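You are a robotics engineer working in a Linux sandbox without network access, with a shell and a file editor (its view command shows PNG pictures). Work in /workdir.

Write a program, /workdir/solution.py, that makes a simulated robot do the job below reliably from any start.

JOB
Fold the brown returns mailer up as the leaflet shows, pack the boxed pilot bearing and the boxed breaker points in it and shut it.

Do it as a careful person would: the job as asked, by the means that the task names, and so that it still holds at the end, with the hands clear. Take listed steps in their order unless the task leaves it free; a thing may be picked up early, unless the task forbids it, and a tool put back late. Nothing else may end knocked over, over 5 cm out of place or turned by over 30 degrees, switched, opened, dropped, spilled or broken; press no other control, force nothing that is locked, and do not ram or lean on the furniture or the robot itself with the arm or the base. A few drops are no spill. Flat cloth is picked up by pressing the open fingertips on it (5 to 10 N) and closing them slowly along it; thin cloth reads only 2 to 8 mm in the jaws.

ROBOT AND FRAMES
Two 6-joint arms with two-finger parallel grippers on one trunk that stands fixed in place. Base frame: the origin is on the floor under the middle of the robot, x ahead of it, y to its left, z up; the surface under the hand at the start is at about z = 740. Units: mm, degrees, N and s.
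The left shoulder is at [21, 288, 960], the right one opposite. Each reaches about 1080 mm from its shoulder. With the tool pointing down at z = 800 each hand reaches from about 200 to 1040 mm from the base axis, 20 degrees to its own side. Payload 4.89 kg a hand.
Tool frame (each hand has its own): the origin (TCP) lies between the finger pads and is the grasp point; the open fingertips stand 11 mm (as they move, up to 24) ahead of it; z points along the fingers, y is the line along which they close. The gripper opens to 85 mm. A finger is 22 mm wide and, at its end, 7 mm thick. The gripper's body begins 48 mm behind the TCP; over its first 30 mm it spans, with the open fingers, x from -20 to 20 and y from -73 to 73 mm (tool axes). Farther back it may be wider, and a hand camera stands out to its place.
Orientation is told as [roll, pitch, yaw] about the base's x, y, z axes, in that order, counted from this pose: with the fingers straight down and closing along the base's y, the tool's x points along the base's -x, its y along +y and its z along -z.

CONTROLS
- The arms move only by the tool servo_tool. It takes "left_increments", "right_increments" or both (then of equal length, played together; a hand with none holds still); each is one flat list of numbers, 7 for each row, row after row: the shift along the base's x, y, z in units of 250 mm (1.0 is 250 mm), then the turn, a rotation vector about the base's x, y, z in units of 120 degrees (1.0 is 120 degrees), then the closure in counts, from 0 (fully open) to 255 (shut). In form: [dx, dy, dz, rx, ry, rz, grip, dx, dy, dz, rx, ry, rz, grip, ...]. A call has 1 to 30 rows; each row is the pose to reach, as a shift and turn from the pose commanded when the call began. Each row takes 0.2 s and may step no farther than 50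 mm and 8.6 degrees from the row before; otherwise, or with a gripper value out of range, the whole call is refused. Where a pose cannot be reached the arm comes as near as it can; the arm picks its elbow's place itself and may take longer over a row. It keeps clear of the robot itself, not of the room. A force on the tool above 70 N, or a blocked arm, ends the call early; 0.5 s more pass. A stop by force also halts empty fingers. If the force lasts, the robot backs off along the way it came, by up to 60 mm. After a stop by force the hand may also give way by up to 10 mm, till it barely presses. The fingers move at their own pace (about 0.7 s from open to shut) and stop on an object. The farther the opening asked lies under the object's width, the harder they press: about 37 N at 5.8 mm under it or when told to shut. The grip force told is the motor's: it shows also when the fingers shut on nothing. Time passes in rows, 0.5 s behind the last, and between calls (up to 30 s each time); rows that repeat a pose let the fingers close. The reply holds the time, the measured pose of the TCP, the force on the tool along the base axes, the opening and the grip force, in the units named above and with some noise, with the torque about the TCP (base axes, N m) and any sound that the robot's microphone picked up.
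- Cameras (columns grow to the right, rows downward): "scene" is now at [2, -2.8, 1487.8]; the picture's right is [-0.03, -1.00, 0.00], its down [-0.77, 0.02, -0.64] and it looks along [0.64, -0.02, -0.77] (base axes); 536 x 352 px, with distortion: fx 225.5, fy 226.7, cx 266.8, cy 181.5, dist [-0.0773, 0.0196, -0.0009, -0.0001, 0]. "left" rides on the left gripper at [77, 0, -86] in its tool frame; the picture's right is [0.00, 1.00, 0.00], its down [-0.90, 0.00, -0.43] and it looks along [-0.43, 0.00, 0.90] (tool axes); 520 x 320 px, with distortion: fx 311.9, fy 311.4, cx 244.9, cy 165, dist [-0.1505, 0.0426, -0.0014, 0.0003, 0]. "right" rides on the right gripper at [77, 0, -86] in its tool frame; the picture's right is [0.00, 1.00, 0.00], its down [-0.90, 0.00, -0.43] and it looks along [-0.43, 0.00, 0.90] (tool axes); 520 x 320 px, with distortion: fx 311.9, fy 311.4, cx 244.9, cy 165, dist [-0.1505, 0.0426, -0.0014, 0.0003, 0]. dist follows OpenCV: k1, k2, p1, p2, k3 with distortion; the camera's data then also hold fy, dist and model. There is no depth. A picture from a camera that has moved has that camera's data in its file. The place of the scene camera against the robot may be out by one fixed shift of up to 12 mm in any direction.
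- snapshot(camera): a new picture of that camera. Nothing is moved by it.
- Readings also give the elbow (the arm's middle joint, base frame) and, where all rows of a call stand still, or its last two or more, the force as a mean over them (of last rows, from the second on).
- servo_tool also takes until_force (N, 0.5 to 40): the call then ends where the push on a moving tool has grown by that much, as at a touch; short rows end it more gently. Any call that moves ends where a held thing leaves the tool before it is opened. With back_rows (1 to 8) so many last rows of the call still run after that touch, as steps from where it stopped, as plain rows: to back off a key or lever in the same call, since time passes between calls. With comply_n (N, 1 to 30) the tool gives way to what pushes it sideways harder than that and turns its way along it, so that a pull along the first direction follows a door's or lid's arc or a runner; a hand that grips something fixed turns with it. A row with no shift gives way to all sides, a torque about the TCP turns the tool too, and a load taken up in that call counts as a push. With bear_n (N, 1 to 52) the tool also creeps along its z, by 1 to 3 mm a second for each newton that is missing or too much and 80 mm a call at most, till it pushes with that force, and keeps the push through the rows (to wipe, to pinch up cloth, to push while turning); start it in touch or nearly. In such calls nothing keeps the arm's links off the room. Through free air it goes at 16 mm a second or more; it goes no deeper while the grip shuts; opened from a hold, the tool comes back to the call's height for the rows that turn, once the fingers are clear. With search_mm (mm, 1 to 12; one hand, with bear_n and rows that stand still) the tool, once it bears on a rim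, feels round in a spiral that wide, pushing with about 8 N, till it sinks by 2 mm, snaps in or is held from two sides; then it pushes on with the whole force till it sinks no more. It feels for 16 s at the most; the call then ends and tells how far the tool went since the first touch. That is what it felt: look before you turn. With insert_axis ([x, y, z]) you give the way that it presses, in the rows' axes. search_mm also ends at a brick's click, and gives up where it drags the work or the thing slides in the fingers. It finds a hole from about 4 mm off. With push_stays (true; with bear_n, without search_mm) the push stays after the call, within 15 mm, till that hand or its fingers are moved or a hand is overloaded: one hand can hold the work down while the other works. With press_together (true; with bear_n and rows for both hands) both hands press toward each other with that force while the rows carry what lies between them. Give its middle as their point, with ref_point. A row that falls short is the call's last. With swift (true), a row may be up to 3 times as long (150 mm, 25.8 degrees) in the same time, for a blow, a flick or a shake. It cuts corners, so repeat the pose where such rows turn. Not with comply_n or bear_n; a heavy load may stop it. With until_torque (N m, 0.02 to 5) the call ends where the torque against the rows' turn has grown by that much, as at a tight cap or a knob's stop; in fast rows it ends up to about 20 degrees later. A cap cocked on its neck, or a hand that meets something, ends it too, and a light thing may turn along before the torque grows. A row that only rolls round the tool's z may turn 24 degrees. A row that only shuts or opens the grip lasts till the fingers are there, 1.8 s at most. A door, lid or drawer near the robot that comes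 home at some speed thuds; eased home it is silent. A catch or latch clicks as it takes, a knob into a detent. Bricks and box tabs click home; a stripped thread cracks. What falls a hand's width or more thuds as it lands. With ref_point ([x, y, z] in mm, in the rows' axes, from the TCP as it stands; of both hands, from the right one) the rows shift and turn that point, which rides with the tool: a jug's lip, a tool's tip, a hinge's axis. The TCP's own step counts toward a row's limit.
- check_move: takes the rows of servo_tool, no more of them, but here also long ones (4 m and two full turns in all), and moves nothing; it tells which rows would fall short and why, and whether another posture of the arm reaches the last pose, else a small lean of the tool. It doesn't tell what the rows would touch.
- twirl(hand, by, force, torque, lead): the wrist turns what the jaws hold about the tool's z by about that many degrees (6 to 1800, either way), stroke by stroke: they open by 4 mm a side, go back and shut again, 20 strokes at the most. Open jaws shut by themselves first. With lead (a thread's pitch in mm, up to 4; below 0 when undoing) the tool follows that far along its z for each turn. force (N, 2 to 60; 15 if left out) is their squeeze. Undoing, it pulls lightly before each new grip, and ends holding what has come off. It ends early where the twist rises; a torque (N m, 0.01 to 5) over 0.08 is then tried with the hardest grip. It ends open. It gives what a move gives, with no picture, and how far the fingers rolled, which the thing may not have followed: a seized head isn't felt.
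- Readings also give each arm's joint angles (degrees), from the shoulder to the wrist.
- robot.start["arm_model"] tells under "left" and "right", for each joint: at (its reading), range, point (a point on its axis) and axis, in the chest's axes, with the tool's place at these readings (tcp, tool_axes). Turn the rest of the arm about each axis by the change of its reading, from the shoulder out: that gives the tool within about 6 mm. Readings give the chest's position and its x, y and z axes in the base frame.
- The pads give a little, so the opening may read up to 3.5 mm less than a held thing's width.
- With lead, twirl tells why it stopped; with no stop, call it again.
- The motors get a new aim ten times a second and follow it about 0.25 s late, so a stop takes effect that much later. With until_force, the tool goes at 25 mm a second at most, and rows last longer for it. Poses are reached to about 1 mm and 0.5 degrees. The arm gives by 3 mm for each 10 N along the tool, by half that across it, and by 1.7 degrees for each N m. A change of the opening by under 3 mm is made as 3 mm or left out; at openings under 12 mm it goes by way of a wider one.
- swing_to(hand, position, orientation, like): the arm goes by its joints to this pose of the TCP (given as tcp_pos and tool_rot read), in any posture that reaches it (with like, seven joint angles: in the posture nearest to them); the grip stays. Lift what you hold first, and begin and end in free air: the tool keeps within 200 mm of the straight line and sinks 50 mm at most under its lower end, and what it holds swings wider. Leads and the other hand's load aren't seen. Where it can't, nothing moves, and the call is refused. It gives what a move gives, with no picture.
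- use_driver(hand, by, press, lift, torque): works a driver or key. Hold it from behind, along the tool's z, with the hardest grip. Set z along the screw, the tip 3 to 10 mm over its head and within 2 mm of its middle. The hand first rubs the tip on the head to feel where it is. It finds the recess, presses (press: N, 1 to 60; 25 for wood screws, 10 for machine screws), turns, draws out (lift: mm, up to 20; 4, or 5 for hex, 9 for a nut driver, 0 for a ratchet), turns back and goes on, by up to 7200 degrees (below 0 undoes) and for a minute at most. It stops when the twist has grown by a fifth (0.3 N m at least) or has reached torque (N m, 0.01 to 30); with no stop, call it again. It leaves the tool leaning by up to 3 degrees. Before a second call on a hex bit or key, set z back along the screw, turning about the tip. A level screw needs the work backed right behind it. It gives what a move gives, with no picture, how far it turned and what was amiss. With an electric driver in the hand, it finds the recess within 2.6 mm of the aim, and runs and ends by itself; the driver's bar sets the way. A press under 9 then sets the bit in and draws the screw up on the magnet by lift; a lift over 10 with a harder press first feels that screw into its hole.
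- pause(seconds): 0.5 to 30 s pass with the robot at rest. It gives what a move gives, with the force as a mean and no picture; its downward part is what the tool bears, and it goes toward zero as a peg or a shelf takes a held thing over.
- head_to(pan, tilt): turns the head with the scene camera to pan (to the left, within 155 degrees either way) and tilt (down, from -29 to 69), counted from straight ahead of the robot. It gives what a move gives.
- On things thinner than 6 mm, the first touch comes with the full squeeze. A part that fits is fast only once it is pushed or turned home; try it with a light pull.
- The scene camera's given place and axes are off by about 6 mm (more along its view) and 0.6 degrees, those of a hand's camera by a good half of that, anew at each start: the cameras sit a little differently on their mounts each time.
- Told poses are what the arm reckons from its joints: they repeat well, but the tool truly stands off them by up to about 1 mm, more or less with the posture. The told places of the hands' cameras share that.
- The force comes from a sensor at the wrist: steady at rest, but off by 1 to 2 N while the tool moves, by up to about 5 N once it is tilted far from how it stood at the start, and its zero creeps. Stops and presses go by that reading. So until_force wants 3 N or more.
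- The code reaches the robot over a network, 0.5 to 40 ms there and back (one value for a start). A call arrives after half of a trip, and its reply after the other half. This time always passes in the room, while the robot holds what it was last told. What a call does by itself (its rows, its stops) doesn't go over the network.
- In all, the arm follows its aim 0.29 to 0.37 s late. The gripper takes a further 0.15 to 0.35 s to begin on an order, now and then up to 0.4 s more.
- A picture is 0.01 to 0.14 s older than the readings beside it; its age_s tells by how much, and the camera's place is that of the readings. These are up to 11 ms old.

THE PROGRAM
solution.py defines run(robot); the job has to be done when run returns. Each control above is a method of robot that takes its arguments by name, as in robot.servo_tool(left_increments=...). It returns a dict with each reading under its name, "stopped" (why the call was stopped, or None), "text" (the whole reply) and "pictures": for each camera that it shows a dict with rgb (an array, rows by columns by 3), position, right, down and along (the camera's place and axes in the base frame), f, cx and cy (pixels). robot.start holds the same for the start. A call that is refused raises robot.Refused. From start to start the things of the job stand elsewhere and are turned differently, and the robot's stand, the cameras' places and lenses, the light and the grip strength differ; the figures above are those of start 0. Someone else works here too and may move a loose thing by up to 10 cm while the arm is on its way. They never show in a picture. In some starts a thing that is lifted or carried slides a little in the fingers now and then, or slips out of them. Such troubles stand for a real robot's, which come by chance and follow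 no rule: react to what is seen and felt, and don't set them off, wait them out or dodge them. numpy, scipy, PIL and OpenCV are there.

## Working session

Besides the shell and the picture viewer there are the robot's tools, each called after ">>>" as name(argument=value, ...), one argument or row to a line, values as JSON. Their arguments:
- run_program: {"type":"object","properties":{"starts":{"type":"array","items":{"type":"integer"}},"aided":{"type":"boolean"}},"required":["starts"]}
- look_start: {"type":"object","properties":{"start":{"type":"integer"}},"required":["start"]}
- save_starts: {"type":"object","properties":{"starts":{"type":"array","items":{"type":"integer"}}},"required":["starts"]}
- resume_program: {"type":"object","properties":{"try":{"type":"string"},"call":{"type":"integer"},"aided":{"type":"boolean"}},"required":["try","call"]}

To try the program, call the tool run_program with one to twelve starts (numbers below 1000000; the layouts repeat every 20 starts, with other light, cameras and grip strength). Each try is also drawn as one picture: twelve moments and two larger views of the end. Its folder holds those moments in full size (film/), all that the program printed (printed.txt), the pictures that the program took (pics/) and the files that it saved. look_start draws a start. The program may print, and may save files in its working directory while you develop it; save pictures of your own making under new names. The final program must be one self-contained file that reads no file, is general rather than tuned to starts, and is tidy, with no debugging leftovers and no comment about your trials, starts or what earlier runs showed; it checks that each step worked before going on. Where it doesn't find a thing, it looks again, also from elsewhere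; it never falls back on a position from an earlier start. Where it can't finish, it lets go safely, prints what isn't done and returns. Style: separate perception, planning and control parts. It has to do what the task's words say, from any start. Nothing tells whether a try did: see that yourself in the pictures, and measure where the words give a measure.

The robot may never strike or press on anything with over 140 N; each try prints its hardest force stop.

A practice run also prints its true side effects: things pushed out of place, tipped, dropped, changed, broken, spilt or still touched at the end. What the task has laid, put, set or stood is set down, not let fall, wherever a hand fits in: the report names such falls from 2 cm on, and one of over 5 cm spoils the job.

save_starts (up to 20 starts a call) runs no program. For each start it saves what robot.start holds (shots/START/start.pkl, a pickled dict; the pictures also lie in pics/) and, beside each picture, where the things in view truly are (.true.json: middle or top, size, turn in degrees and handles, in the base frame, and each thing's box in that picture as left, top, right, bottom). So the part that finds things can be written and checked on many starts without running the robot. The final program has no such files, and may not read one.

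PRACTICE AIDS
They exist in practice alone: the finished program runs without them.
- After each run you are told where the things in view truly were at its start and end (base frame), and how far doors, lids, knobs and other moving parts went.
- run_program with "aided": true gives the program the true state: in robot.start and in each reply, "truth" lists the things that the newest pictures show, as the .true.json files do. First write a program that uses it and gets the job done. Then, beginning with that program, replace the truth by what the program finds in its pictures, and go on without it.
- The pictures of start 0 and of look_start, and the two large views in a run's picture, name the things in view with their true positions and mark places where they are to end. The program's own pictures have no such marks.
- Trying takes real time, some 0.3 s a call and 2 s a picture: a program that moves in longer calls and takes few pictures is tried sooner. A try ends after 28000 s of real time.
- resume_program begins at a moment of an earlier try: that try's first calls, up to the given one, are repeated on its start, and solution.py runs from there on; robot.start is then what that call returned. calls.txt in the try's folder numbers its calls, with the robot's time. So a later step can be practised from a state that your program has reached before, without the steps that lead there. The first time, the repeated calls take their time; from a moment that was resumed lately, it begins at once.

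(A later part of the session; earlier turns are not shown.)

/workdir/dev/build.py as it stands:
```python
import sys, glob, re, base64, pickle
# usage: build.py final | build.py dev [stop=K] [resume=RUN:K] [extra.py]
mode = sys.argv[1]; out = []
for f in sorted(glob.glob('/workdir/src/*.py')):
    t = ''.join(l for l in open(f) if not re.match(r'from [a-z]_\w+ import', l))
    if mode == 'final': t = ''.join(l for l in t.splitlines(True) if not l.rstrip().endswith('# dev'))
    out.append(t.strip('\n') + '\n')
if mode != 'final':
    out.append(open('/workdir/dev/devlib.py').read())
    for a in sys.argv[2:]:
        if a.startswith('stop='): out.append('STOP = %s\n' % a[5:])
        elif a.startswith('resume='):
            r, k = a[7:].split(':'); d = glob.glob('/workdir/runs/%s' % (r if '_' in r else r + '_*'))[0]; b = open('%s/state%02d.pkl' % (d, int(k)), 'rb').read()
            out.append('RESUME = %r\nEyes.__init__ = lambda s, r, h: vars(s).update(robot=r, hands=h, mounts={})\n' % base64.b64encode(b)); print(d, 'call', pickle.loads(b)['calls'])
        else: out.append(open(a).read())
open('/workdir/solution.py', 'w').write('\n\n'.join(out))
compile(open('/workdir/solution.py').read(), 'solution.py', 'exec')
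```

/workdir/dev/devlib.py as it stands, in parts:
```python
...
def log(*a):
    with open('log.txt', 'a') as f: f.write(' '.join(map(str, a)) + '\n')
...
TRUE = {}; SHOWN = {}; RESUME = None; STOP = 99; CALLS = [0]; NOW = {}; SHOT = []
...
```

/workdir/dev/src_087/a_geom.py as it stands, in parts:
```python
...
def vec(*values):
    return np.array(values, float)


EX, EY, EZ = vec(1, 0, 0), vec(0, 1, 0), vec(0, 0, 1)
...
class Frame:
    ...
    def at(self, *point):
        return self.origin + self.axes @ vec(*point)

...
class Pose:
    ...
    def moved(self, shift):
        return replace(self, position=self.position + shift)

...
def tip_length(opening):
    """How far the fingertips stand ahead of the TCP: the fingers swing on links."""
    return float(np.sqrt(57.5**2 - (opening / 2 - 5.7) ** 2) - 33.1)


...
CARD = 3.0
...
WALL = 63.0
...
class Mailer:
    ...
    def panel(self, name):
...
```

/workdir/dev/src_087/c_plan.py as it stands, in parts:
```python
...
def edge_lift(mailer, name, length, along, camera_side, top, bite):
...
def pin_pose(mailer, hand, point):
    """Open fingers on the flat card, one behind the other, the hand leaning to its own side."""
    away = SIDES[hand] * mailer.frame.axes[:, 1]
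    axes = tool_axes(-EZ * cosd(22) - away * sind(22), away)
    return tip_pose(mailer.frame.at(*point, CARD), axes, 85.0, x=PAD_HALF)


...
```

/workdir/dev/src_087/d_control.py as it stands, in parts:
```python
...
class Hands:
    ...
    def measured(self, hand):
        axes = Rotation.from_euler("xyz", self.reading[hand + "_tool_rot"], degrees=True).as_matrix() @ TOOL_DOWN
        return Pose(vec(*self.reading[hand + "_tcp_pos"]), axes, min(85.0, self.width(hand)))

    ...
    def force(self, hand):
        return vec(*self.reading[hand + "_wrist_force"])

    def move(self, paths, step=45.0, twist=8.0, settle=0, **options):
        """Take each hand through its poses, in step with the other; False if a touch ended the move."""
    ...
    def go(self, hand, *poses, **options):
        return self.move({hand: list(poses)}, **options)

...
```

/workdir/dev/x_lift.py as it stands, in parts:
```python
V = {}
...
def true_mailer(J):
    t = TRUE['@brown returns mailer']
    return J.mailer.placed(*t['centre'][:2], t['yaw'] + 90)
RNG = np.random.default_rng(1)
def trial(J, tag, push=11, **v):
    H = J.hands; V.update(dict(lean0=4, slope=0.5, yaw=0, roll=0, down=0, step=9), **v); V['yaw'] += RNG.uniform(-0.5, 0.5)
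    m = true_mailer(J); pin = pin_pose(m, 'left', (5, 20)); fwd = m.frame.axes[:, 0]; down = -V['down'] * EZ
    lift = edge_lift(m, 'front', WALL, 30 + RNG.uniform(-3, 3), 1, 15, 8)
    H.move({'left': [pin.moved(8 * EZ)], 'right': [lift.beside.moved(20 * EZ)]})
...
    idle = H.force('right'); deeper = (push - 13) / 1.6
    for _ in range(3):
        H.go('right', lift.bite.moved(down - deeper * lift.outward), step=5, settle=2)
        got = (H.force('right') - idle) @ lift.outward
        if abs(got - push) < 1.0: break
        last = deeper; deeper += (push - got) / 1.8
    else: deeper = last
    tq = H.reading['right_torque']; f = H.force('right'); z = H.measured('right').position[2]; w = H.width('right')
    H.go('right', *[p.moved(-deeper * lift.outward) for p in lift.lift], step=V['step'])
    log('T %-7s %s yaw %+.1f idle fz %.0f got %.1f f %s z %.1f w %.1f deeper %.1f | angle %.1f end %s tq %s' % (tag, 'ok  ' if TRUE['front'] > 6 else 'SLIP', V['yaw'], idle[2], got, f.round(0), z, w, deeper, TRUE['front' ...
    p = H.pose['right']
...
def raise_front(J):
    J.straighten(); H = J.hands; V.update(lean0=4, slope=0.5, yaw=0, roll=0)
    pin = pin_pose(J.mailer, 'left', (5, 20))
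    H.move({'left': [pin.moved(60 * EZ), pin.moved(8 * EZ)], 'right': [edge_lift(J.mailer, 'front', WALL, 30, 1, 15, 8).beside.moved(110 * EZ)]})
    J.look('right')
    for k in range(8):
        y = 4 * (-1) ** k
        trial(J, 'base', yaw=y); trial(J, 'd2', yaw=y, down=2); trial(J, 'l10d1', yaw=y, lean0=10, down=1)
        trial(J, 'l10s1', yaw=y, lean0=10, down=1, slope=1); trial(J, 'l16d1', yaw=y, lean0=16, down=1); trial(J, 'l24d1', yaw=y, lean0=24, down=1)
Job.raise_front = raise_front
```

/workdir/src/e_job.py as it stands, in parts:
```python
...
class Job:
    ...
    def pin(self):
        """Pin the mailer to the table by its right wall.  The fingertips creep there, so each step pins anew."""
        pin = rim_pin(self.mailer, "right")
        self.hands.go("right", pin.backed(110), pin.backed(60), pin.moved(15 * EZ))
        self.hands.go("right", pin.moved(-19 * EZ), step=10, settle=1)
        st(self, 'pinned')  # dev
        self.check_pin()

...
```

```bash
cd /workdir && cp dev/final_087.py solution.py; for s in 247 153; do echo == $s; grep "^T " runs/091_start$s/log.txt | awk '{n[$2]++; r[$2]=r[$2] ($3=="SLIP"?"X":".") (substr($5,1,1)) " "} END{for(k in n) print k, r[k]}' | sort; done;  grep "^T " runs/091_start247/log.txt | tr -s ' ' | sed -n 1,24p; grep -h "^T l.*SLIP" runs/091_start*/log.txt | tr -s ' '
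```

```text
== 247
base X+ X- X+ .- X+ X- X+ X- 
d2 X+ X- X+ X- X+ X- X+ X- 
l10d1 X+ X- X+ .- X+ X- X+ .- 
l10s1 X+ X- X+ X- X+ X- X+ X- 
l16d1 .+ X- X+ .- X+ X- .+ .- 
l24d1 X+ X- X+ X- X+ X- X+ X- 
== 153
base X+ .- .+ X- .+ .- .+ .- 
d2 X+ .- X+ .- .+ .- .+ .- 
l10d1 X+ .- X+ .- X+ .- .+ .- 
l10s1 X+ .- X+ X- .+ .- X+ .- 
l16d1 X+ .- .+ .- .+ .- .+ .- 
l24d1 X+ X- X+ X- X+ X- X+ X- 
T base SLIP yaw +4.0 idle fz 2 got 11.0 f [-12. -1. 4.] z 760.4 w 62.0 deeper -1.2 | angle 0.0 end [-1. 0. 0.] tq [-0.09, 0.09, -0.09]
T d2 SLIP yaw +3.6 idle fz 7 got 11.3 f [-13. -3. 8.] z 759.8 w 62.4 deeper 0.4 | angle 0.0 end [-1. 1. 0.] tq [-0.21, 0.36, -0.06]
T l10d1 SLIP yaw +3.8 idle fz 6 got 10.4 f [-12. -2. 5.] z 763.6 w 62.0 deeper -0.6 | angle 0.0 end [-1. 1. -0.] tq [-0.3, 0.26, -0.06]
T l10s1 SLIP yaw +4.3 idle fz 8 got 11.7 f [-13. -3. 7.] z 763.6 w 62.4 deeper -1.2 | angle 0.0 end [-1. 1. 0.] tq [-0.21, 0.27, -0.07]
T l16d1 ok yaw +4.0 idle fz 8 got 10.3 f [-14. -1. 8.] z 766.7 w 62.4 deeper 0.1 | angle 10.7 end [-11. -1. -1.] tq [-0.17, 0.32, -0.13]
T l24d1 SLIP yaw +4.3 idle fz 8 got 4.8 f [-10. 0. 14.] z 772.7 w 61.6 deeper 9.0 | angle 0.0 end [-1. 1. -0.] tq [-0.26, 0.44, -0.08]
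T base SLIP yaw -4.2 idle fz 3 got 11.9 f [-12. -2. 4.] z 760.2 w 62.0 deeper -1.2 | angle 0.0 end [-1. 1. 0.] tq [-0.09, 0.14, 0.17]
T d2 SLIP yaw -4.2 idle fz 6 got 10.8 f [-12. -1. 7.] z 759.8 w 62.0 deeper -1.2 | angle 0.0 end [-1. 0. 0.] tq [-0.24, 0.23, 0.17]
T l10d1 SLIP yaw -4.4 idle fz 6 got 10.8 f [-11. -1. 6.] z 763.4 w 62.0 deeper -0.6 | angle 0.0 end [-0. 0. 0.] tq [-0.05, 0.26, 0.17]
T l10s1 SLIP yaw -4.3 idle fz 7 got 11.1 f [-12. -2. 6.] z 763.5 w 62.0 deeper -1.2 | angle 0.0 end [-2. 1. 0.] tq [-0.21, 0.16, 0.18]
T l16d1 SLIP yaw -3.7 idle fz 7 got 10.5 f [-13. -2. 9.] z 766.7 w 62.4 deeper -1.2 | angle 0.0 end [-1. 1. 0.] tq [-0.1, 0.42, 0.15]
T l24d1 SLIP yaw -4.0 idle fz 7 got 4.9 f [-9. -1. 13.] z 771.9 w 61.6 deeper 9.1 | angle 1.2 end [-1. 1. 0.] tq [-0.19, 0.45, 0.06]
T base SLIP yaw +4.5 idle fz 3 got 10.2 f [-11. -3. 2.] z 760.2 w 62.0 deeper -0.6 | angle 0.0 end [-1. 1. 1.] tq [-0.22, 0.05, -0.06]
T d2 SLIP yaw +4.0 idle fz 7 got 11.4 f [-12. -2. 7.] z 760.0 w 62.4 deeper -0.3 | angle 0.0 end [-2. 1. 0.] tq [-0.31, 0.27, -0.08]
T l10d1 SLIP yaw +3.7 idle fz 6 got 10.3 f [-12. -2. 6.] z 763.5 w 62.0 deeper -0.5 | angle 0.0 end [-1. 2. -0.] tq [-0.2, 0.3, -0.09]
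T l10s1 SLIP yaw +4.0 idle fz 6 got 10.2 f [-12. -1. 6.] z 763.6 w 62.0 deeper -0.1 | angle 0.0 end [-1. 1. 0.] tq [-0.34, 0.24, -0.13]
T l16d1 SLIP yaw +4.1 idle fz 6 got 10.8 f [-12. -2. 7.] z 766.6 w 62.0 deeper -0.6 | angle 0.0 end [-0. 1. -0.] tq [-0.31, 0.25, -0.11]
T l24d1 SLIP yaw +4.1 idle fz 7 got 5.8 f [-10. -1. 14.] z 772.0 w 62.0 deeper 10.3 | angle 0.0 end [-0. 1. 1.] tq [-0.27, 0.42, -0.03]
T base ok yaw -4.5 idle fz 4 got 11.1 f [-12. -2. 4.] z 760.1 w 62.0 deeper -1.2 | angle 10.9 end [-10. -2. -1.] tq [-0.14, 0.07, 0.18]
T d2 SLIP yaw -4.0 idle fz 7 got 11.3 f [-12. -4. 7.] z 759.7 w 62.0 deeper -0.9 | angle 0.0 end [-0. 1. -0.] tq [-0.14, 0.25, 0.22]
T l10d1 ok yaw -3.9 idle fz 6 got 10.6 f [-12. -3. 7.] z 763.3 w 62.0 deeper -1.2 | angle 10.8 end [-10. -2. -1.] tq [-0.05, 0.22, 0.17]
T l10s1 SLIP yaw -3.9 idle fz 6 got 10.8 f [-12. -2. 6.] z 763.6 w 62.0 deeper -1.2 | angle 0.0 end [-1. 0. -0.] tq [-0.2, 0.14, 0.17]
T l16d1 ok yaw -3.7 idle fz 8 got 10.2 f [-13. -2. 10.] z 766.5 w 62.4 deeper -0.1 | angle 10.3 end [-10. -1. -1.] tq [-0.23, 0.43, 0.16]
T l24d1 SLIP yaw -4.0 idle fz 8 got 6.5 f [-12. -2. 13.] z 772.6 w 62.0 deeper 9.3 | angle 0.0 end [-0. 1. -0.] tq [-0.36, 0.4, 0.06]
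T l10d1 SLIP yaw +3.8 idle fz 5 got 10.6 f [-11. 0. 4.] z 763.9 w 62.8 deeper 0.9 | angle 0.0 end [ 1. -0. -0.] tq [-0.05, 0.47, -0.12]
T l10s1 SLIP yaw +4.3 idle fz 6 got 10.6 f [-11. -2. 4.] z 764.0 w 62.8 deeper 0.2 | angle 0.0 end [ 1. -1. -0.] tq [-0.12, 0.45, -0.11]
T l16d1 SLIP yaw +4.0 idle fz 7 got 10.4 f [-12. -3. 8.] z 766.9 w 63.2 deeper 2.0 | angle 0.0 end [ 1. -1. -0.] tq [-0.01, 0.59, -0.07]
T l24d1 SLIP yaw +4.3 idle fz 6 got -0.1 f [-2. -0. 4.] z 769.7 w 62.0 deeper 11.7 | angle 0.0 end [ 2. -1. -1.] tq [0.11, 0.23, 0.02]
T l24d1 SLIP yaw -4.0 idle fz 6 got -1.8 f [-1. 0. 3.] z 769.0 w 62.0 deeper 12.8 | angle 0.0 end [ 1. -1. -0.] tq [0.08, 0.23, 0.03]
T l10d1 SLIP yaw +3.7 idle fz 5 got 10.1 f [-10. -0. 7.] z 764.0 w 63.2 deeper 0.7 | angle 0.0 end [ 0. 0. -1.] tq [-0.13, 0.54, -0.14]
T l10s1 SLIP yaw +4.0 idle fz 5 got 11.7 f [-12. -3. 7.] z 763.5 w 63.2 deeper 1.2 | angle 0.0 end [ 1. -1. -1.] tq [-0.08, 0.52, -0.09]
T l24d1 SLIP yaw +4.1 idle fz 7 got 0.2 f [-2. -1. 5.] z 769.8 w 62.0 deeper 10.1 | angle 0.0 end [ 2. -1. -1.] tq [0.08, 0.34, 0.03]
T l10s1 SLIP yaw -3.9 idle fz 7 got 10.0 f [-11. -3. 6.] z 763.8 w 63.2 deeper 1.7 | angle 0.0 end [ 1. -1. -0.] tq [-0.02, 0.52, 0.19]
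T l24d1 SLIP yaw -4.0 idle fz 6 got -1.5 f [-1. -1. 4.] z 769.3 w 62.0 deeper 12.0 | angle 0.0 end [ 2. -0. -0.] tq [0.04, 0.27, 0.02]
T l10d1 SLIP yaw +3.7 idle fz 6 got 10.3 f [-10. -3. 6.] z 763.8 w 63.2 deeper -0.3 | angle 0.0 end [ 2. -1. -0.] tq [-0.03, 0.53, -0.08]
T l24d1 SLIP yaw +4.4 idle fz 6 got -1.5 f [-1. -1. 4.] z 769.3 w 62.0 deeper 12.7 | angle 0.0 end [ 2. -1. -1.] tq [0.02, 0.27, 0.03]
T l24d1 SLIP yaw -4.3 idle fz 6 got -1.7 f [-1. -1. 4.] z 769.2 w 62.0 deeper 11.8 | angle 0.0 end [ 2. -1. -1.] tq [0.13, 0.29, 0.06]
T l10s1 SLIP yaw +4.3 idle fz 6 got 10.3 f [-11. -5. 7.] z 763.6 w 63.6 deeper 1.3 | angle 0.0 end [ 2. -1. -1.] tq [0.03, 0.68, -0.09]
T l24d1 SLIP yaw +4.3 idle fz 7 got 5.6 f [-7. -3. 13.] z 772.6 w 62.4 deeper 8.6 | angle 0.0 end [ 2. -1. -1.] tq [0.02, 0.79, 0.04]
T l24d1 SLIP yaw -4.2 idle fz 7 got -1.8 f [-1. -2. 3.] z 769.3 w 62.0 deeper 13.2 | angle 0.0 end [ 1. -1. -1.] tq [0.14, 0.12, 0.08]
T l10d1 SLIP yaw +3.8 idle fz 6 got 10.4 f [-12. -2. 5.] z 763.6 w 62.0 deeper -0.6 | angle 0.0 end [-1. 1. -0.] tq [-0.3, 0.26, -0.06]
T l10s1 SLIP yaw +4.3 idle fz 8 got 11.7 f [-13. -3. 7.] z 763.6 w 62.4 deeper -1.2 | angle 0.0 end [-1. 1. 0.] tq [-0.21, 0.27, -0.07]
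T l24d1 SLIP yaw +4.3 idle fz 8 got 4.8 f [-10. 0. 14.] z 772.7 w 61.6 deeper 9.0 | angle 0.0 end [-1. 1. -0.] tq [-0.26, 0.44, -0.08]
T l10d1 SLIP yaw -4.4 idle fz 6 got 10.8 f [-11. -1. 6.] z 763.4 w 62.0 deeper -0.6 | angle 0.0 end [-0. 0. 0.] tq [-0.05, 0.26, 0.17]
T l10s1 SLIP yaw -4.3 idle fz 7 got 11.1 f [-12. -2. 6.] z 763.5 w 62.0 deeper -1.2 | angle 0.0 end [-2. 1. 0.] tq [-0.21, 0.16, 0.18]
T l16d1 SLIP yaw -3.7 idle fz 7 got 10.5 f [-13. -2. 9.] z 766.7 w 62.4 deeper -1.2 | angle 0.0 end [-1. 1. 0.] tq [-0.1, 0.42, 0.15]
T l24d1 SLIP yaw -4.0 idle fz 7 got 4.9 f [-9. -1. 13.] z 771.9 w 61.6 deeper 9.1 | angle 1.2 end [-1. 1. 0.] tq [-0.19, 0.45, 0.06]
T l10d1 SLIP yaw +3.7 idle fz 6 got 10.3 f [-12. -2. 6.] z 763.5 w 62.0 deeper -0.5 | angle 0.0 end [-1. 2. -0.] tq [-0.2, 0.3, -0.09]
T l10s1 SLIP yaw +4.0 idle fz 6 got 10.2 f [-12. -1. 6.] z 763.6 w 62.0 deeper -0.1 | angle 0.0 end [-1. 1. 0.] tq [-0.34, 0.24, -0.13]
T l16d1 SLIP yaw +4.1 idle fz 6 got 10.8 f [-12. -2. 7.] z 766.6 w 62.0 deeper -0.6 | angle 0.0 end [-0. 1. -0.] tq [-0.31, 0.25, -0.11]
T l24d1 SLIP yaw +4.1 idle fz 7 got 5.8 f [-10. -1. 14.] z 772.0 w 62.0 deeper 10.3 | angle 0.0 end [-0. 1. 1.] tq [-0.27, 0.42, -0.03]
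T l10s1 SLIP yaw -3.9 idle fz 6 got 10.8 f [-12. -2. 6.] z 763.6 w 62.0 deeper -1.2 | angle 0.0 end [-1. 0. -0.] tq [-0.2, 0.14, 0.17]
T l24d1 SLIP yaw -4.0 idle fz 8 got 6.5 f [-12. -2. 13.] z 772.6 w 62.0 deeper 9.3 | angle 0.0 end [-0. 1. -0.] tq [-0.36, 0.4, 0.06]
T l10d1 SLIP yaw +3.7 idle fz 7 got 10.6 f [-12. -6. 7.] z 763.6 w 62.4 deeper -0.1 | angle 0.0 end [-1. 1. -0.] tq [-0.26, 0.31, -0.04]
T l10s1 SLIP yaw +3.7 idle fz 6 got 11.2 f [-12. -3. 7.] z 763.3 w 62.4 deeper -0.6 | angle 0.0 end [-1. 0. 0.] tq [-0.25, 0.33, -0.11]
T l16d1 SLIP yaw +4.4 idle fz 7 got 10.6 f [-13. -5. 7.] z 766.8 w 62.4 deeper 1.5 | angle 0.0 end [-0. 1. 0.] tq [-0.32, 0.38, -0.11]
T l24d1 SLIP yaw +4.4 idle fz 6 got 0.1 f [-3. -0. 5.] z 768.9 w 61.6 deeper 9.1 | angle 0.0 end [-1. 1. -0.] tq [-0.14, 0.03, -0.02]
T l10d1 SLIP yaw -3.7 idle fz 6 got 10.9 f [-12. -3. 8.] z 763.4 w 62.4 deeper -0.4 | angle 0.0 end [-0. 1. -0.] tq [-0.13, 0.43, 0.17]
T l10s1 SLIP yaw -4.3 idle fz 5 got 10.6 f [-12. -4. 7.] z 763.2 w 62.4 deeper -0.1 | angle 0.0 end [-1. 1. -0.] tq [-0.13, 0.45, 0.18]
T l16d1 SLIP yaw -3.7 idle fz 7 got 10.3 f [-12. -4. 8.] z 766.7 w 62.0 deeper -1.2 | angle 0.0 end [-1. 1. 0.] tq [-0.27, 0.3, 0.15]
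T l24d1 SLIP yaw -4.3 idle fz 7 got -1.0 f [-5. 1. 6.] z 769.2 w 61.6 deeper 11.3 | angle 0.0 end [-1. 1. -1.] tq [-0.23, 0.02, -0.05]
T l10d1 SLIP yaw +4.2 idle fz 6 got 11.3 f [-11. -6. 7.] z 763.5 w 62.0 deeper 0.6 | angle 0.0 end [-1. 1. -0.] tq [-0.25, 0.35, -0.04]
T l10s1 SLIP yaw +4.3 idle fz 6 got 10.7 f [-12. -5. 8.] z 763.4 w 62.0 deeper -1.2 | angle 0.0 end [-1. 1. 0.] tq [-0.24, 0.24, -0.09]
T l24d1 SLIP yaw +4.3 idle fz 7 got -0.5 f [-4. -1. 5.] z 768.7 w 61.6 deeper 10.0 | angle 0.0 end [-1. 1. -1.] tq [-0.08, -0.01, -0.01]
T l10s1 SLIP yaw -3.8 idle fz 8 got 10.6 f [-11. -6. 7.] z 763.2 w 62.0 deeper 0.3 | angle 0.0 end [-0. 1. -0.] tq [-0.17, 0.32, 0.19]
T l24d1 SLIP yaw -4.2 idle fz 7 got -1.4 f [-4. 0. 5.] z 769.4 w 61.6 deeper 13.1 | angle 0.0 end [-1. 0. 0.] tq [-0.12, 0.02, -0.03]
```

```bash
cd /workdir && python3 - <<'EOF'
t=open('dev/x_lift.py').read()
i=t.index("def trial("); j=t.index("def raise_front")
t=t[:i]+'''def trial(J, tag, push=11, square=True, **v):
    H = J.hands; V.update(dict(lean0=4, slope=0.5, yaw=0, roll=0, down=1.5, step=9), **v); V['yaw'] += RNG.uniform(-0.5, 0.5)
    m = true_mailer(J); pin = pin_pose(m, 'left', (5, 20)); down = -V['down'] * EZ
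    plan = lambda: edge_lift(m, 'front', WALL, 30, 1, 15, 8)
    lift = plan(); y0 = V['yaw']
    H.move({'left': [pin.moved(8 * EZ)], 'right': [lift.beside.moved(20 * EZ)]}, settle=1)
    idle = H.force('right'); tq0 = vec(*H.reading['right_torque'])
    H.move({'left': [pin.moved(-15 * EZ)], 'right': [lift.beside.moved(down)]}, step=8, settle=2)
    idle1 = H.force('right'); deeper = (push - 13) / 1.6; es = []
    spot = m.panel('front').at(WALL, 30, -CARD / 2)
    for k in range(7):
        H.go('right', lift.bite.moved(down - deeper * lift.outward), step=5, settle=2)
        F = H.force('right') - idle; got = (H.force('right') - idle1) @ lift.outward
        pose = H.measured('right'); far = np.sign(pose.axes[:, 1] @ lift.outward) * pose.opening / 2
        arm = pose.axes @ vec(0, far, tip_length(pose.opening)); along = np.cross(EZ, lift.outward)
        tq = 1000 * (vec(*H.reading['right_torque']) - tq0)
        e = (tq - np.cross(arm, F))[2] / np.cross(along, F)[2]; es.append('%+.1f:%+.0f' % (V['yaw'], e))
        if abs(got - push) < 1.0 and (abs(e) < 4 or not square) or k == 6: break
        if abs(got - push) >= 1.0: deeper += (push - got) / 1.8
        if square and abs(e) >= 4:
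            V['yaw'] -= np.clip(e / 7, -1.5, 1.5); lift = plan()
    H.go('right', *[p.moved(-deeper * lift.outward) for p in lift.lift], step=V['step'])
    log('T %-7s %s yaw %+.1f got %.1f' % (tag, 'ok  ' if TRUE['front'] > 6 else 'SLIP', y0, got), *es)
    p = H.pose['right']
    H.move({'right': [p.moved(18 * lift.outward), p.moved(18 * lift.outward + 12 * EZ)], 'left': [pin.moved(-15 * EZ), pin.moved(8 * EZ)]}, step=9)
'''+t[j:]
i=t.index("    for k in range(8):\n        y = 4"); j=t.index("Job.raise_front")
t=t[:i]+'''    for k in range(3):
        for y in (-4, -2, 0, 2, 4):
            trial(J, 'plain', yaw=y, square=False); trial(J, 'square', yaw=y)
'''+t[j:]
open('dev/x_lift.py','w').write(t)
EOF
python3 dev/build.py dev stop=3 dev/x_lift.py
```

```text
(no output)
```

>>> run_program(
  starts=[247,153],
  aided=true,
)

```text
start 247: the program ran to its end; ended at 317 s after 227 calls; force stops 0; side effects: none; picture: runs/092_start247/film.png
truly, at the start (base frame, mm): brown returns mailer middle [607.0, 46.0, 741.0], turned -78.0 degrees; boxed pilot bearing middle [665.0, 317.0, 749.0], turned 128.0 degrees; brown returns mailer inside top [611.0, 47.0, 743.0], turned -78.0 degrees; boxed breaker points middle [635.0, -292.0, 749.0], turned -62.0 degrees; brown returns mailer left inner wall middle [568.0, 231.0, 741.0], turned to -0.0 degrees (shut 90.0, open 0.0); brown returns mailer left wall top middle [575.0, 198.0, 741.0], turned to -0.0 degrees (shut 90.0, open 0.0); brown returns mailer left outer wall middle [582.0, 164.0, 741.0], turned to -0.0 degrees (shut 90.0, open 0.0); brown returns mailer left back ear middle [665.0, 168.0, 741.0], turned to 0.0 degrees (shut 90.0, open 0.0); brown returns mailer left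 front ear middle [505.0, 135.0, 741.0], turned to -0.0 degrees (shut 90.0, open 0.0); brown returns mailer left lid wing middle [747.0, 178.0, 741.0], turned to 0.0 degrees (shut 90.0, open 0.0); brown returns mailer right inner wall middle [645.0, -138.0, 741.0], turned to -0.0 degrees (shut 90.0, open 0.0); brown returns mailer right wall top middle [638.0, -105.0, 741.0], turned to -0.0 degrees (shut 90.0, open 0.0); brown returns mailer right front ear middle [549.0, -75.0, 741.0], turned to -0.0 degrees (shut 90.0, open 0.0); brown returns mailer right outer wall middle [631.0, -71.0, 741.0], turned to -0.0 degrees (shut 90.0, open 0.0); brown returns mailer back wall middle [688.0, 63.0, 741.0], turned to -0.0 degrees (shut 90.0, open 0.0); brown returns mailer front wall middle [526.0, 30.0, 741.0], turned to 0.0 degrees (shut 90.0, open 0.0)
truly, at the end (base frame, mm): brown returns mailer middle [662.0, 12.0, 741.0], turned -75.0 degrees; boxed pilot bearing middle [665.0, 317.0, 749.0], turned 128.0 degrees; brown returns mailer inside top [666.0, 13.0, 743.0], turned -75.0 degrees; boxed breaker points middle [680.0, -305.0, 749.0], turned -62.0 degrees; brown returns mailer front wall middle [582.0, -10.0, 742.0], turned to 0.0 degrees (shut 90.0, open 0.0); brown returns mailer back wall middle [742.0, 33.0, 742.0], turned to 0.0 degrees (shut 90.0, open 0.0); brown returns mailer right front ear middle [611.0, -113.0, 742.0], turned to 0.1 degrees (shut 90.0, open 0.0); brown returns mailer left outer wall middle [631.0, 127.0, 742.0], turned to 0.4 degrees (shut 90.0, open 0.0); brown returns mailer left back ear middle [713.0, 137.0, 742.0], turned to 0.6 degrees (shut 90.0, open 0.0); brown returns mailer left front ear middle [555.0, 94.0, 742.0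], turned to 0.6 degrees (shut 90.0, open 0.0); brown returns mailer right outer wall middle [693.0, -104.0, 742.0], turned to 0.2 degrees (shut 90.0, open 0.0); brown returns mailer left wall top middle [622.0, 161.0, 742.0], turned to -0.1 degrees (shut 90.0, open 0.0); brown returns mailer right back ear middle [769.0, -71.0, 742.0], turned to 0.1 degrees (shut 90.0, open 0.0); brown returns mailer lid middle [821.0, 54.0, 742.0], turned to -0.0 degrees (shut 90.0, open 0.0); brown returns mailer left inner wall middle [613.0, 194.0, 742.0], turned to -0.1 degrees (shut 90.0, open 0.0); brown returns mailer left lid wing middle [795.0, 151.0, 742.0], turned to 0.2 degrees (shut 90.0, open 0.0)
truly, parts that move: brown returns mailer left inner wall turns from 90 (shut) to 0 (open) degrees: -0 at the start, -0.1 to -0 on the way, -0.1 at the end; brown returns mailer left wall top turns from 90 (shut) to 0 (open) degrees: -0 at the start, -0.1 to 0.8 on the way, -0.1 at the end; brown returns mailer left outer wall turns from 90 (shut) to 0 (open) degrees: -0 at the start, -0 to 0.9 on the way, 0.4 at the end; brown returns mailer left back ear turns from 90 (shut) to 0 (open) degrees: 0 at the start, 0 to 0.7 on the way, 0.6 at the end; brown returns mailer left front ear turns from 90 (shut) to 0 (open) degrees: -0 at the start, -0 to 0.6 on the way, 0.6 at the end; brown returns mailer left lid wing turns from 90 (shut) to 0 (open) degrees: 0 at the start, 0 to 0.2 on the way, 0.2 at the end; brown returns mailer right inner wall turns from 90 (shut) to 0 (open) degrees: -0 at the start, -0 to -0 on the way, -0 at the end; brown returns mailer right wall top turns from 90 (shut) to 0 (open) degrees: -0 at the start, -0 to 0.5 on the way, -0 at the end
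The mailer is folded, packed and shut.

start 153: the program ran to its end; ended at 338 s after 245 calls; force stops 0; side effects: none; picture: runs/092_start153/film.png
truly, at the start (base frame, mm): brown returns mailer middle [524.0, -52.0, 741.0], turned -113.0 degrees; boxed pilot bearing middle [629.0, 281.0, 749.0], turned 53.0 degrees; brown returns mailer inside top [528.0, -54.0, 743.0], turned -113.0 degrees; boxed breaker points middle [570.0, -309.0, 749.0], turned -2.0 degrees; brown returns mailer right lid wing middle [637.0, -208.0, 741.0], turned to 0.0 degrees (shut 90.0, open 0.0); brown returns mailer right back ear middle [558.0, -183.0, 741.0], turned to 0.0 degrees (shut 90.0, open 0.0); brown returns mailer left inner wall middle [597.0, 122.0, 741.0], turned to -0.0 degrees (shut 90.0, open 0.0); brown returns mailer left front ear middle [490.0, 78.0, 741.0], turned to -0.0 degrees (shut 90.0, open 0.0); brown returns mailer left wall top middle [584.0, 90.0, 741.0], turned to -0.0 degrees (shut 90.0, open 0.0); brown returns mailer right inner wall middle [451.0, -226.0, 741.0], turned to -0.0 degrees (shut 90.0, open 0.0); brown returns mailer left outer wall middle [570.0, 58.0, 741.0], turned to -0.0 degrees (shut 90.0, open 0.0); brown returns mailer right wall top middle [464.0, -195.0, 741.0], turned to -0.0 degrees (shut 90.0, open 0.0); brown returns mailer tuck flap middle [747.0, -146.0, 741.0], turned to -0.0 degrees (shut 90.0, open 0.0); brown returns mailer lid middle [676.0, -116.0, 741.0], turned to -0.0 degrees (shut 90.0, open 0.0); brown returns mailer right outer wall middle [478.0, -163.0, 741.0], turned to -0.0 degrees (shut 90.0, open 0.0); brown returns mailer back wall middle [601.0, -85.0, 741.0], turned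 to -0.0 degrees (shut 90.0, open 0.0)
truly, at the end (base frame, mm): brown returns mailer middle [603.0, 4.0, 742.0], turned -82.0 degrees; boxed pilot bearing middle [680.0, 305.0, 749.0], turned 52.0 degrees; brown returns mailer inside top [607.0, 4.0, 743.0], turned -82.0 degrees; brown returns mailer front wall middle [521.0, -7.0, 742.0], turned to 0.1 degrees (shut 90.0, open 0.0); brown returns mailer back wall middle [685.0, 15.0, 741.0], turned to 0.0 degrees (shut 90.0, open 0.0); brown returns mailer right front ear middle [537.0, -114.0, 742.0], turned to 0.1 degrees (shut 90.0, open 0.0); brown returns mailer left outer wall middle [587.0, 123.0, 742.0], turned to 0.5 degrees (shut 90.0, open 0.0); brown returns mailer left back ear middle [669.0, 121.0, 742.0], turned to 0.9 degrees (shut 90.0, open 0.0); brown returns mailer left front ear middle [508.0, 99.0, 742.0], turned to 0.1 degrees (shut 90.0, open 0.0); brown returns mailer right outer wall middle [619.0, -115.0, 742.0], turned to 0.2 degrees (shut 90.0, open 0.0); brown returns mailer left wall top middle [582.0, 157.0, 742.0], turned to -0.0 degrees (shut 90.0, open 0.0); brown returns mailer right back ear middle [698.0, -92.0, 742.0], turned to 0.4 degrees (shut 90.0, open 0.0); brown returns mailer lid middle [766.0, 26.0, 742.0], turned to 0.0 degrees (shut 90.0, open 0.0); brown returns mailer left inner wall middle [578.0, 191.0, 742.0], turned to -0.1 degrees (shut 90.0, open 0.0); brown returns mailer left lid wing middle [752.0, 125.0, 742.0], turned to 0.0 degrees (shut 90.0, open 0.0); brown returns mailer tuck flap middle [843.0, 36.0, 742.0], turned to -0.0 degrees (shut 90.0, open 0.0)
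truly, parts that move: brown returns mailer right lid wing turns from 90 (shut) to 0 (open) degrees: 0 at the start, 0 to 0 on the way, 0 at the end; brown returns mailer right back ear turns from 90 (shut) to 0 (open) degrees: 0 at the start, 0 to 0.4 on the way, 0.4 at the end; brown returns mailer left inner wall turns from 90 (shut) to 0 (open) degrees: -0 at the start, -0.1 to -0 on the way, -0.1 at the end; brown returns mailer left front ear turns from 90 (shut) to 0 (open) degrees: -0 at the start, -0 to 0.1 on the way, 0.1 at the end; brown returns mailer left wall top turns from 90 (shut) to 0 (open) degrees: -0 at the start, -0 to 0.6 on the way, -0 at the end; brown returns mailer right inner wall turns from 90 (shut) to 0 (open) degrees: -0 at the start, -0 to -0 on the way, -0 at the end; brown returns mailer left outer wall turns from 90 (shut) to 0 (open) degrees: -0 at the start, -0 to 0.9 on the way, 0.5 at the end; brown returns mailer right wall top turns from 90 (shut) to 0 (open) degrees: -0 at the start, -0 to 0.9 on the way, 0.9 at the end
The mailer is folded, packed and shut.
```

```bash
cd /workdir && cp dev/final_087.py solution.py; for s in 247 153; do echo == $s; grep "^T " runs/092_start$s/log.txt | tr -s ' ' | sort -s -k2,2; done
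```

```text
== 247
T plain SLIP yaw -4.0 got 11.0 -4.0:-10
T plain SLIP yaw -2.4 got 10.6 -2.4:-11
T plain ok yaw -0.2 got 11.0 -0.2:+1
T plain SLIP yaw +2.3 got 10.7 +2.3:+9
T plain SLIP yaw +4.0 got 11.4 +4.0:+9
T plain SLIP yaw -3.7 got 11.2 -3.7:-9 -3.7:-9 -3.7:-9 -3.7:-9 -3.7:-9
T plain SLIP yaw -2.2 got 11.8 -2.2:-4
T plain ok yaw -0.2 got 11.5 -0.2:-6 -0.2:-6
T plain ok yaw +1.6 got 11.2 +1.6:+9 +1.6:+8
T plain SLIP yaw +3.7 got 10.8 +3.7:+11
T plain SLIP yaw -3.7 got 11.0 -3.7:-12
T plain SLIP yaw -2.0 got 10.3 -2.0:-12
T plain ok yaw +0.5 got 11.8 +0.5:-0 +0.5:-2
T plain SLIP yaw +2.0 got 10.0 +2.0:+9
T plain SLIP yaw +3.7 got 10.0 +3.7:+9
T square ok yaw -3.5 got 10.3 -3.5:-10 -2.2:-9 -0.8:-5 -0.0:+2 -0.0:+2
T square ok yaw -1.6 got 11.5 -1.6:-9 -0.3:-1
T square ok yaw -0.1 got 10.7 -0.1:-9 +1.2:+1
T square ok yaw +1.9 got 10.4 +1.9:+8 +0.8:+3
T square ok yaw +3.5 got 10.9 +3.5:+10 +2.2:+9 +0.9:-1
T square ok yaw -4.0 got 11.6 -4.0:-10 -2.5:-10 -1.1:-7 -0.0:-4 +0.6:+1 +0.6:-0
T square ok yaw -1.7 got 11.7 -1.7:-11 -0.2:-0 -0.2:+2
T square ok yaw -0.0 got 11.7 -0.0:-5 +0.6:-0
T square ok yaw +1.9 got 11.8 +1.9:+10 +0.5:-0
T square ok yaw +3.8 got 10.3 +3.8:+8 +2.6:+8 +1.5:+3 +1.5:+3
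T square ok yaw -4.2 got 11.8 -4.2:-10 -2.8:-10 -1.4:-10 +0.1:-4
T square ok yaw -1.5 got 12.0 -1.5:-9 -0.2:-1
T square ok yaw +0.2 got 10.1 +0.2:+0
T square ok yaw +1.8 got 11.3 +1.8:+9 +0.5:-5 +1.2:+3
T square ok yaw +4.5 got 11.3 +4.5:+12 +3.0:+12 +1.5:+4 +0.9:-1 +0.9:-2 +0.9:-2
== 153
T plain SLIP yaw -4.0 got 10.1 -4.0:-8
T plain SLIP yaw -2.4 got 10.4 -2.4:-10
T plain ok yaw -0.2 got 11.3 -0.2:-5 -0.2:-3
T plain SLIP yaw +2.3 got 11.1 +2.3:+12 +2.3:+11 +2.3:+11
T plain SLIP yaw +4.0 got 10.2 +4.0:+9 +4.0:+11
T plain SLIP yaw -3.7 got 10.8 -3.7:-12 -3.7:-11
T plain SLIP yaw -2.2 got 11.1 -2.2:-5 -2.2:-6 -2.2:-6
T plain ok yaw -0.2 got 10.7 -0.2:-4 -0.2:-5
T plain ok yaw +1.6 got 10.6 +1.6:+7 +1.6:+7
T plain SLIP yaw +3.7 got 11.4 +3.7:+12 +3.7:+12
T plain SLIP yaw -3.7 got 10.9 -3.7:-7
T plain SLIP yaw -2.0 got 10.5 -2.0:-12 -2.0:-13
T plain ok yaw +0.5 got 10.6 +0.5:+6 +0.5:+6
T plain ok yaw +2.0 got 11.4 +2.0:+13 +2.0:+11
T plain SLIP yaw +3.7 got 10.1 +3.7:+12 +3.7:+13
T square ok yaw -3.5 got 10.9 -3.5:-18 -2.0:-15 -0.5:-9 +0.7:+0
T square SLIP yaw -1.6 got 10.8 -1.6:-5 -0.8:+0
T square ok yaw -0.1 got 10.9 -0.1:+4 -0.1:+5 -0.7:-6 +0.1:+1
T square ok yaw +1.9 got 10.4 +1.9:+11 +0.4:+3
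T square ok yaw +3.5 got 10.2 +3.5:+9 +2.3:+7 +1.2:+4
T square ok yaw -4.0 got 11.3 -4.0:-8 -2.9:-7 -1.8:-9 -0.6:-5 +0.1:+2
T square ok yaw -1.7 got 10.3 -1.7:-9 -0.5:-3
T square ok yaw -0.0 got 10.2 -0.0:+1 -0.0:+1 -0.0:-1
T square ok yaw +1.9 got 10.5 +1.9:+11 +0.4:+4 +0.4:+3
T square ok yaw +3.8 got 10.1 +3.8:+9 +2.4:+10 +1.0:+3
T square ok yaw -4.2 got 10.9 -4.2:-9 -3.0:-8 -1.8:-9 -0.6:+1
T square ok yaw -1.5 got 10.6 -1.5:-8 -0.4:-3 -0.4:-3
T square ok yaw +0.2 got 11.0 +0.2:-2
T square ok yaw +1.8 got 11.1 +1.8:+11 +0.3:+2
T square ok yaw +4.5 got 10.7 +4.5:+13 +3.0:+11 +1.5:+11 -0.0:+5 -0.7:+1
```

```bash
cd /workdir; sed -n 54,126p src/a_geom.py; sed -n 134,215p src/a_geom.py
```

```text
def sweep(start, end, step):
    """Values from just after `start` up to `end`, at most `step` apart."""
    count = max(1, int(np.ceil(abs(end - start) / step)))
    return np.linspace(start, end, count + 1)[1:]


@dataclass(frozen=True)
class Frame:
    """A place and a set of axes (the columns of `axes`) in the base frame."""

    origin: np.ndarray
    axes: np.ndarray

    @staticmethod
    def flat(x, y, z, yaw):
        return Frame(vec(x, y, z), turn(EZ, yaw))

    @property
    def yaw(self):
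        return float(np.degrees(np.arctan2(self.axes[1, 0], self.axes[0, 0])))

    def at(self, *point):
        return self.origin + self.axes @ vec(*point)

    def place(self, points):
        return self.origin + np.asarray(points, float) @ self.axes.T

    def local(self, points):
        return (np.asarray(points, float) - self.origin) @ self.axes

    def near(self, other, distance, angle, period=360.0):
        close = np.linalg.norm((self.origin - other.origin)[:2]) < distance
        return close and abs(wrap(self.yaw - other.yaw, period)) < angle

    def child(self, origin, axes):
        return Frame(self.place(origin), self.axes @ axes)


@dataclass(frozen=True)
class Pose:
    """A tool pose with the opening of the jaws."""

    position: np.ndarray
    axes: np.ndarray
    opening: float

    def moved(self, shift):
        return replace(self, position=self.position + shift)

    def backed(self, distance):
        return self.moved(-distance * self.axes[:, 2])

    def opened(self, opening):
        return replace(self, opening=opening)


def tool_axes(pointing, camera_side):
    """Tool axes with the fingers along `pointing` and the camera toward `camera_side`."""
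    z = unit(pointing)
    x = unit(camera_side - z * (camera_side @ z))
    return np.column_stack([x, np.cross(z, x), z])


def tip_length(opening):
    """How far the fingertips stand ahead of the TCP: the fingers swing on links."""
    return float(np.sqrt(57.5**2 - (opening / 2 - 5.7) ** 2) - 33.1)


def tip_pose(point, axes, opening, x=0.0, y=0.0):
    """The pose that puts the spot (x, y) of the fingertips' plane at `point`."""
    return Pose(point - axes @ vec(x, y, tip_length(opening)), axes, opening)

CARD = 3.0
HALF_DEPTH = 51.5
HALF_WIDTH = 88.3
WALL = 63.0
WALL_HALF = 84.9
WALL_TOP = 6.8
INNER_WALL = 61.5
EAR = 47.2
LID = 99.1
LID_HALF = 77.0
WING = 53.9
TUCK = 57.6


@dataclass(frozen=True)
class Panel:
    parent: str
    hinge: tuple
    heading: float
    outline: np.ndarray


def both_halves(half):
    """The outline whose half at y >= 0 is given, from the crease outward."""
    half = np.array(half, float)
    return np.vstack([half * [1, -1], half[::-1]])


def rounded(centre, radius, start, end, count=5):
    return [(centre[0] + radius * cosd(a), centre[1] + radius * sind(a)) for a in np.linspace(start, end, count)]


def build_panels():
    def flipped(points, sign):
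        points = np.array(points, float) * [1, -sign]
        return points if sign < 0 else points[::-1]

    ear = [(0, 1.8), (41.2, 1.8), (EAR, 7.8), (EAR, 45.2), (23, 59.4), (0, 60.8)]
    wing = [(0, 3.4), (8, 4.4), (17, 7.9), (26, 13.9), (35, 21.7), (44, 32.5), (53, 45), (WING, 74.4), (0, 93.3)]
    notch = rounded((WALL, 0), 10, 90, 170)
    tuck = [(0, 72)] + rounded((TUCK - 20, 52), 20, 90, 0)
    panels = {
        "floor": Panel("", (0, 0), 0, both_halves([(-HALF_DEPTH, HALF_WIDTH), (HALF_DEPTH, HALF_WIDTH)])),
        "front": Panel("floor", (-HALF_DEPTH, 0), 180, both_halves([(0, WALL_HALF), (WALL, WALL_HALF)] + notch)),
        "back": Panel("floor", (HALF_DEPTH, 0), 0, both_halves([(0, WALL_HALF), (WALL, WALL_HALF)])),
        "lid": Panel("back", (WALL, 0), 0, both_halves([(0, LID_HALF), (LID, LID_HALF)])),
        "tuck": Panel("lid", (LID, 0), 0, both_halves(tuck)),
    }
    for side, s in SIDES.items():
        panels[side + " front ear"] = Panel("front", (0, -s * WALL_HALF), -s * 90, flipped(ear, -s))
        panels[side + " back ear"] = Panel("back", (0, s * WALL_HALF), s * 90, flipped(ear, s))
        panels[side + " wing"] = Panel("lid", (0, s * LID_HALF), s * 90, flipped(wing, s))
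        panels[side + " outer"] = Panel("floor", (0, s * HALF_WIDTH), s * 90, both_halves([(0, 52.6), (WALL, 52.6)]))
        panels[side + " top"] = Panel(side + " outer", (WALL, 0), 0, both_halves([(0, 48.4), (WALL_TOP, 48.4)]))
        panels[side + " inner"] = Panel(side + " top", (WALL_TOP, 0), 0, both_halves([(0, 48.4), (INNER_WALL, 45.6)]))
    return panels


PANELS = build_panels()
SLABS = {
    name: np.vstack([np.insert(panel.outline, 2, face * CARD / 2, axis=1) for face in (-1, 1)])
    for name, panel in PANELS.items()
}


@dataclass(frozen=True)
class Mailer:
    """Where the mailer lies and how far each crease is folded."""

    frame: Frame
    angles: dict = field(default_factory=dict)

    def angle(self, name):
        return self.angles.get(name, 0.0)

    def folded(self, changes):
        return Mailer(self.frame, {**self.angles, **changes})

    def placed(self, x, y, yaw):
        return Mailer(Frame.flat(x, y, TABLE, yaw), self.angles)

    def outside(self, point):
```

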